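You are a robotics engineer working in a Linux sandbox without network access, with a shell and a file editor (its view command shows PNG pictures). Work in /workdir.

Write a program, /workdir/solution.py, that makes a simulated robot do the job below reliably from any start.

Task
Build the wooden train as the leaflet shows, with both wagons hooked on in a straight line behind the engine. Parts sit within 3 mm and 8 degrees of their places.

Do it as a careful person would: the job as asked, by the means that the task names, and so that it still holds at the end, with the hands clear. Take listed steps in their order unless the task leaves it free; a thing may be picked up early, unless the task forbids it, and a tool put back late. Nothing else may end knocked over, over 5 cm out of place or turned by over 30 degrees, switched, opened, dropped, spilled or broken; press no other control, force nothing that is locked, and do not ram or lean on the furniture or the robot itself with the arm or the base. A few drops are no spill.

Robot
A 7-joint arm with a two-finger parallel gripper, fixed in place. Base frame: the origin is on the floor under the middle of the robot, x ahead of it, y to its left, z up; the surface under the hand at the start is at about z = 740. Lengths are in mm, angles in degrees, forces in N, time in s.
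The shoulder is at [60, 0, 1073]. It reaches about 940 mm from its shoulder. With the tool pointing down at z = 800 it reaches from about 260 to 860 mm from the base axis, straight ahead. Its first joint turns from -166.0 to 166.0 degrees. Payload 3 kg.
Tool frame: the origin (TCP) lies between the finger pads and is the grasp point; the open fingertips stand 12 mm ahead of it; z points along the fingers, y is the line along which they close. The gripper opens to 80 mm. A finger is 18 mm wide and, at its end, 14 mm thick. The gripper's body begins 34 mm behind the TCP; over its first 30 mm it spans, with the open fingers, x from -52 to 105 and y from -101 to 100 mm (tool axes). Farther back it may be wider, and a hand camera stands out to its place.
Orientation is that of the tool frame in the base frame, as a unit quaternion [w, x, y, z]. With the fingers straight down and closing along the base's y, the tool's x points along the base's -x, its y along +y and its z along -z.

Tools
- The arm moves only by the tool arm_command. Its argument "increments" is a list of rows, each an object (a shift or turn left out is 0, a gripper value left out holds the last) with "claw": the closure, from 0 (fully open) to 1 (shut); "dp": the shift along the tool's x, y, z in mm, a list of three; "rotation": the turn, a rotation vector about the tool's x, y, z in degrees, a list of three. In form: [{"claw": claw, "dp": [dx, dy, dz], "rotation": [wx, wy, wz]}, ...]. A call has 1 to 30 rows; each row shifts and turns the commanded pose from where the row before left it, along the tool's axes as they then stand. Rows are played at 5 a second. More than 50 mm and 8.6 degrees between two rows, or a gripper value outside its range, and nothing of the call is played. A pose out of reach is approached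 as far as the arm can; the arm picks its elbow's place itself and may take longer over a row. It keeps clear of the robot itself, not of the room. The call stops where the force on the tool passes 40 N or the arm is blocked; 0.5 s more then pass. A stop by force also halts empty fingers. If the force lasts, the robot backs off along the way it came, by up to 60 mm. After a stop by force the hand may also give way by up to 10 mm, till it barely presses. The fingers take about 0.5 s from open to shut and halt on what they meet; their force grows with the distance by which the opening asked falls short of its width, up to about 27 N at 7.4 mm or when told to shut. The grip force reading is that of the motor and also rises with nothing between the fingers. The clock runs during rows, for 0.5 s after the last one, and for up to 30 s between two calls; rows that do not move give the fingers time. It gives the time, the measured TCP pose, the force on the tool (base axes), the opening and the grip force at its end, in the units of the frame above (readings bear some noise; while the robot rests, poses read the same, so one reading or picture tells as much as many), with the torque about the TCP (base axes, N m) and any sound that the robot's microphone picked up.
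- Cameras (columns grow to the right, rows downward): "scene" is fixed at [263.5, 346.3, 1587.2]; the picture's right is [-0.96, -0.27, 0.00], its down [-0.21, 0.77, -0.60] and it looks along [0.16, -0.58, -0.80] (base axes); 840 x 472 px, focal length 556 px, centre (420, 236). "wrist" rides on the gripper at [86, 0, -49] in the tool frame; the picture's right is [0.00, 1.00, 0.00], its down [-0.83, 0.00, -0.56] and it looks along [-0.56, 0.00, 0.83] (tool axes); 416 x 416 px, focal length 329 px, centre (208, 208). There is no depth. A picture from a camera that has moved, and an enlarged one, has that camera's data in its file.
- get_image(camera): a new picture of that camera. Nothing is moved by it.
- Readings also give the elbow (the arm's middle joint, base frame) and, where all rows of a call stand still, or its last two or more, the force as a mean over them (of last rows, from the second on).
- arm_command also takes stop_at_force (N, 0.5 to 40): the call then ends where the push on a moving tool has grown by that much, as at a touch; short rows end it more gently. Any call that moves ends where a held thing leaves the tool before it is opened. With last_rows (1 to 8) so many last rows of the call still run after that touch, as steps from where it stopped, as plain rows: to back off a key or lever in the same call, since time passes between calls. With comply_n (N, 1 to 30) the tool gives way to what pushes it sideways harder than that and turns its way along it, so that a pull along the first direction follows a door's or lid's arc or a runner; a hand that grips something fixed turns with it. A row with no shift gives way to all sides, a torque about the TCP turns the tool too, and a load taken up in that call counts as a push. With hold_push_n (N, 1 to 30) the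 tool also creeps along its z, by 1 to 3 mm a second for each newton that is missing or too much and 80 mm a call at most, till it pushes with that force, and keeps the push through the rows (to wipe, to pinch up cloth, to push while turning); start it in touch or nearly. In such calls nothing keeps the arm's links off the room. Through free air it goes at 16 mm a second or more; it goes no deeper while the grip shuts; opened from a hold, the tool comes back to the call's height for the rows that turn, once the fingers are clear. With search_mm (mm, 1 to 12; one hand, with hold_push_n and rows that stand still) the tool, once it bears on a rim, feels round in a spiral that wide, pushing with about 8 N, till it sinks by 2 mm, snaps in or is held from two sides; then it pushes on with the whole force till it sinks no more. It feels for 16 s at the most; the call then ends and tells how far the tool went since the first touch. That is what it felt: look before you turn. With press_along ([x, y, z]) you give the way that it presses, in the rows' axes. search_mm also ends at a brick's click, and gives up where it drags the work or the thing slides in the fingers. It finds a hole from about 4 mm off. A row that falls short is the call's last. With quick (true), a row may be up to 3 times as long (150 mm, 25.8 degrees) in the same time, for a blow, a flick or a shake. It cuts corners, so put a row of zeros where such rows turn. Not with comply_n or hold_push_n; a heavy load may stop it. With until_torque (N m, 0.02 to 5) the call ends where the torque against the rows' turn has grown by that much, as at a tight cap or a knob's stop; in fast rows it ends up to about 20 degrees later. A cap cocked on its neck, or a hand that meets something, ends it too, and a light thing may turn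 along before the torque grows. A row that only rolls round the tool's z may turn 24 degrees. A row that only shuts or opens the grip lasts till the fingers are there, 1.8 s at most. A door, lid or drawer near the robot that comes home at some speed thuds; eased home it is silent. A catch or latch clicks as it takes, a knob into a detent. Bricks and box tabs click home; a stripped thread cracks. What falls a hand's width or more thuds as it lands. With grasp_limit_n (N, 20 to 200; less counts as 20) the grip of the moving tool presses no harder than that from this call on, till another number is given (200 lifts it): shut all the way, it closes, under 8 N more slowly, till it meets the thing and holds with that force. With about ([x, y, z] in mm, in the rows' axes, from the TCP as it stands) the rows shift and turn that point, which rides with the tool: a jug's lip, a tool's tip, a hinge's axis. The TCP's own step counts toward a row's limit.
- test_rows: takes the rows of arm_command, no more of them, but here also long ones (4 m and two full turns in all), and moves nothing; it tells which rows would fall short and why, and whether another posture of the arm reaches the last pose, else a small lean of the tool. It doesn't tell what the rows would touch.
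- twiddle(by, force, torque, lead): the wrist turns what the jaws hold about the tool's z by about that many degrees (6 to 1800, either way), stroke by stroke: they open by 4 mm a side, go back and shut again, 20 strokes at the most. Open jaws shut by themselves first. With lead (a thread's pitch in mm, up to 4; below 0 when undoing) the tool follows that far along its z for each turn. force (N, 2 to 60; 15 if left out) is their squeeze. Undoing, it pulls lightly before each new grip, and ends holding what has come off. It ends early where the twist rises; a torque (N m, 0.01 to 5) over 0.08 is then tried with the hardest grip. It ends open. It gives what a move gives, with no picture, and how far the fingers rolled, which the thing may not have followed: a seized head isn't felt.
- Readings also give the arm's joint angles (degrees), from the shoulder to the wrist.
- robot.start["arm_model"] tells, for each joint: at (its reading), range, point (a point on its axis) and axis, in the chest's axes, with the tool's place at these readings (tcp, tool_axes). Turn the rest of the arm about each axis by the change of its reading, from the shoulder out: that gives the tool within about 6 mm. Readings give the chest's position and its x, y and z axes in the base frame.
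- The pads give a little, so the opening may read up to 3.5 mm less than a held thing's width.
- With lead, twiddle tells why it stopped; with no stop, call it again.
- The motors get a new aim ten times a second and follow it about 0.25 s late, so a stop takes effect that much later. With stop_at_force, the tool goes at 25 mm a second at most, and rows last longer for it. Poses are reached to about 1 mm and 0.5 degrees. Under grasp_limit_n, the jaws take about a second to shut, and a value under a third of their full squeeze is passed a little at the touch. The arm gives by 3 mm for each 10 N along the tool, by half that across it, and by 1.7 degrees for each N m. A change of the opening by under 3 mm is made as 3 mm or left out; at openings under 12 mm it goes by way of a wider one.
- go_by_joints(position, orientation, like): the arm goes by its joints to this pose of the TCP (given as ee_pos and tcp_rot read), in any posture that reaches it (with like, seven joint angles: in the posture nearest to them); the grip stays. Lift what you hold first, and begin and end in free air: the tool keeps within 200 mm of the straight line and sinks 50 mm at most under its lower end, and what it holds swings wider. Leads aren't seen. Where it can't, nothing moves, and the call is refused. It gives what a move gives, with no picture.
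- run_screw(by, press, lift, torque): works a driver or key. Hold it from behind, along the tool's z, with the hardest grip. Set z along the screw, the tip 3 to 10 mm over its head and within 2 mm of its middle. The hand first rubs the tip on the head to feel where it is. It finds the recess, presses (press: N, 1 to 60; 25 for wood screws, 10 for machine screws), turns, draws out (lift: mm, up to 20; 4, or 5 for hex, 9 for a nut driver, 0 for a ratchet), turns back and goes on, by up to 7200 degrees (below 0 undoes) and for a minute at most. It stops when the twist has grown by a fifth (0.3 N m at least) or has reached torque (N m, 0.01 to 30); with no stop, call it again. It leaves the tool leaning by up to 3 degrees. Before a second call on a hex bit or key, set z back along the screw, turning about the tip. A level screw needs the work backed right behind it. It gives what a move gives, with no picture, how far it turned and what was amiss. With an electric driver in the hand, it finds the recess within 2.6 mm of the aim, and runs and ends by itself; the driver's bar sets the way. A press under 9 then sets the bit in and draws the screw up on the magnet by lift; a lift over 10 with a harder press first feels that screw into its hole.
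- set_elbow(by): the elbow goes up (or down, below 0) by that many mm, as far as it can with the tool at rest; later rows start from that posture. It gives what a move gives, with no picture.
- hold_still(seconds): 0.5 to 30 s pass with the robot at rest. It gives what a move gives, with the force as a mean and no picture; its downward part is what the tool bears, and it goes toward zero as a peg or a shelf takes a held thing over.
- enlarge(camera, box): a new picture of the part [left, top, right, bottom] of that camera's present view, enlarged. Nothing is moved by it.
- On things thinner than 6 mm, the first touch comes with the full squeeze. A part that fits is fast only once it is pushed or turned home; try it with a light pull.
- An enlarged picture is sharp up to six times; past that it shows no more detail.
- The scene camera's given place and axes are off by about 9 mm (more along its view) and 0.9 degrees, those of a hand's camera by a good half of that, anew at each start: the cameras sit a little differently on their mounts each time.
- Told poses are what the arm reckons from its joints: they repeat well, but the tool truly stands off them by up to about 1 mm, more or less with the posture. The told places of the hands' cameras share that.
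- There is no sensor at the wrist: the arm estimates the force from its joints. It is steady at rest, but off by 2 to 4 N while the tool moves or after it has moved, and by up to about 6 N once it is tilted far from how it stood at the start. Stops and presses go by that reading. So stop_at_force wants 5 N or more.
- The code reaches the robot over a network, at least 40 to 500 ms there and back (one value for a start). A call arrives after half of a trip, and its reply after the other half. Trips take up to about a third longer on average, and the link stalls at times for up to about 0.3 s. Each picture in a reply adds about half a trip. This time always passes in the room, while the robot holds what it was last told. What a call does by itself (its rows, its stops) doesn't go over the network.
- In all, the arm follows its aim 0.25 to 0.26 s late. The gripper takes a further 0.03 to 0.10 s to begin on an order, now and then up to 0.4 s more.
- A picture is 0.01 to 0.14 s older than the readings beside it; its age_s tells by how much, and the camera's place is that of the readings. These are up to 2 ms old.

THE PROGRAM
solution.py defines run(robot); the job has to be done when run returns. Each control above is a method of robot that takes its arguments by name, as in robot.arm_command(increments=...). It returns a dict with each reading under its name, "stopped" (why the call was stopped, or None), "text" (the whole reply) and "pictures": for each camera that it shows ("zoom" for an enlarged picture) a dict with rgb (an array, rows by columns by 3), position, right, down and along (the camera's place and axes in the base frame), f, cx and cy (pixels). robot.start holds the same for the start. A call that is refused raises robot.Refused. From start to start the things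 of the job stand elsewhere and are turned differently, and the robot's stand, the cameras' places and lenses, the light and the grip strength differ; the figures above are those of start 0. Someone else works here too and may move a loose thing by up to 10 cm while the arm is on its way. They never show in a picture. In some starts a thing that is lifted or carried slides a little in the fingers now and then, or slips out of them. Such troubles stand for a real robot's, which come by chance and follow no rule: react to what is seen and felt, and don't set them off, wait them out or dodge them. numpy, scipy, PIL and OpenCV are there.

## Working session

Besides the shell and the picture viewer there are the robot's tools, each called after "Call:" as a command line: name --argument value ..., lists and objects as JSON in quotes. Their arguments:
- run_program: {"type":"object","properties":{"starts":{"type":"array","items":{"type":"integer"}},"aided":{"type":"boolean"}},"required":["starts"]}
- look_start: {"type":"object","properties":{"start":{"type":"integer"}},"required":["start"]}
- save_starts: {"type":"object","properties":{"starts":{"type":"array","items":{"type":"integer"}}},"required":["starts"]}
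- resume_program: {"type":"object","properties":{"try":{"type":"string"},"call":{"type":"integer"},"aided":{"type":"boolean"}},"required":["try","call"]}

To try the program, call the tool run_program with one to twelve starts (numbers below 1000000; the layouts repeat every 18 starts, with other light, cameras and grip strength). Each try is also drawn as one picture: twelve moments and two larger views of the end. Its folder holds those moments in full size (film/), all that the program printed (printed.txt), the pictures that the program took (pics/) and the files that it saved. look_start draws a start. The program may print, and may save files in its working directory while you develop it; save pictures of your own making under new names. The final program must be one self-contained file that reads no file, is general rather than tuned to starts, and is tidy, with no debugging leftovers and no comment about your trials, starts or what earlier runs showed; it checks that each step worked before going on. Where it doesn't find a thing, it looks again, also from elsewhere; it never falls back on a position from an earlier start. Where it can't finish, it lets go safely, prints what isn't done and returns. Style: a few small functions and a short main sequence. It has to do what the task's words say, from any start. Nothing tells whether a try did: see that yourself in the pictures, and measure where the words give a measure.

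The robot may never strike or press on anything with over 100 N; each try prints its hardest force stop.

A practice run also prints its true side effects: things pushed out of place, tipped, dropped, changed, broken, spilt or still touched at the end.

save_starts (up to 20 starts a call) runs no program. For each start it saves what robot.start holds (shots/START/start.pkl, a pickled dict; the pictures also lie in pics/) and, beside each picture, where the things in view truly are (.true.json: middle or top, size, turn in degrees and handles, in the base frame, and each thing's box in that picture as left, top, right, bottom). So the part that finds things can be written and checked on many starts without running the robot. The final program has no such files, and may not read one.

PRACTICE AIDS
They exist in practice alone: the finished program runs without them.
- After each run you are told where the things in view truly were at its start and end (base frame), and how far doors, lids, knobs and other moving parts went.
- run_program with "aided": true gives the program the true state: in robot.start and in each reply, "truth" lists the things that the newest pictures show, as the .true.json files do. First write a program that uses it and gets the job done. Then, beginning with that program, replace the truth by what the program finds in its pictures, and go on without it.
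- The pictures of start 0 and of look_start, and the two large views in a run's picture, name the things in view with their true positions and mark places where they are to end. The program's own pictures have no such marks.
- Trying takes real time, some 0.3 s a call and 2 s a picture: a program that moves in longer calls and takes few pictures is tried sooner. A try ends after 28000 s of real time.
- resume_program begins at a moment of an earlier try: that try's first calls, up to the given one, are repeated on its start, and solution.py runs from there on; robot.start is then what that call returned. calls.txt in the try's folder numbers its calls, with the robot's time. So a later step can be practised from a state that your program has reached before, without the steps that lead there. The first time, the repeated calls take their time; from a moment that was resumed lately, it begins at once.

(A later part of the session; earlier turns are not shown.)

View /workdir/dev/a.png

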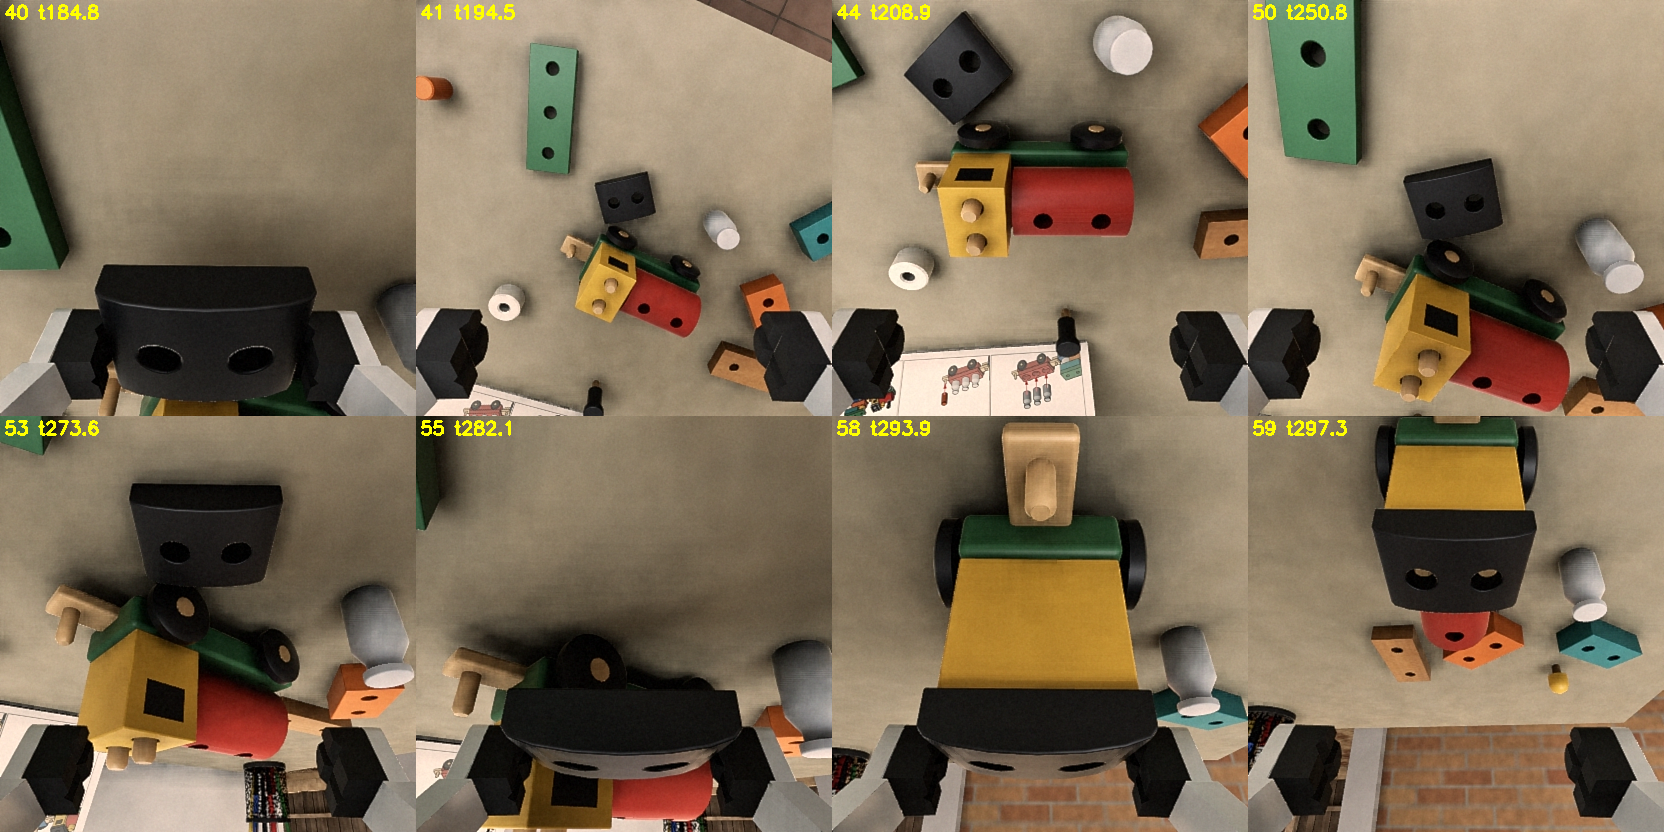

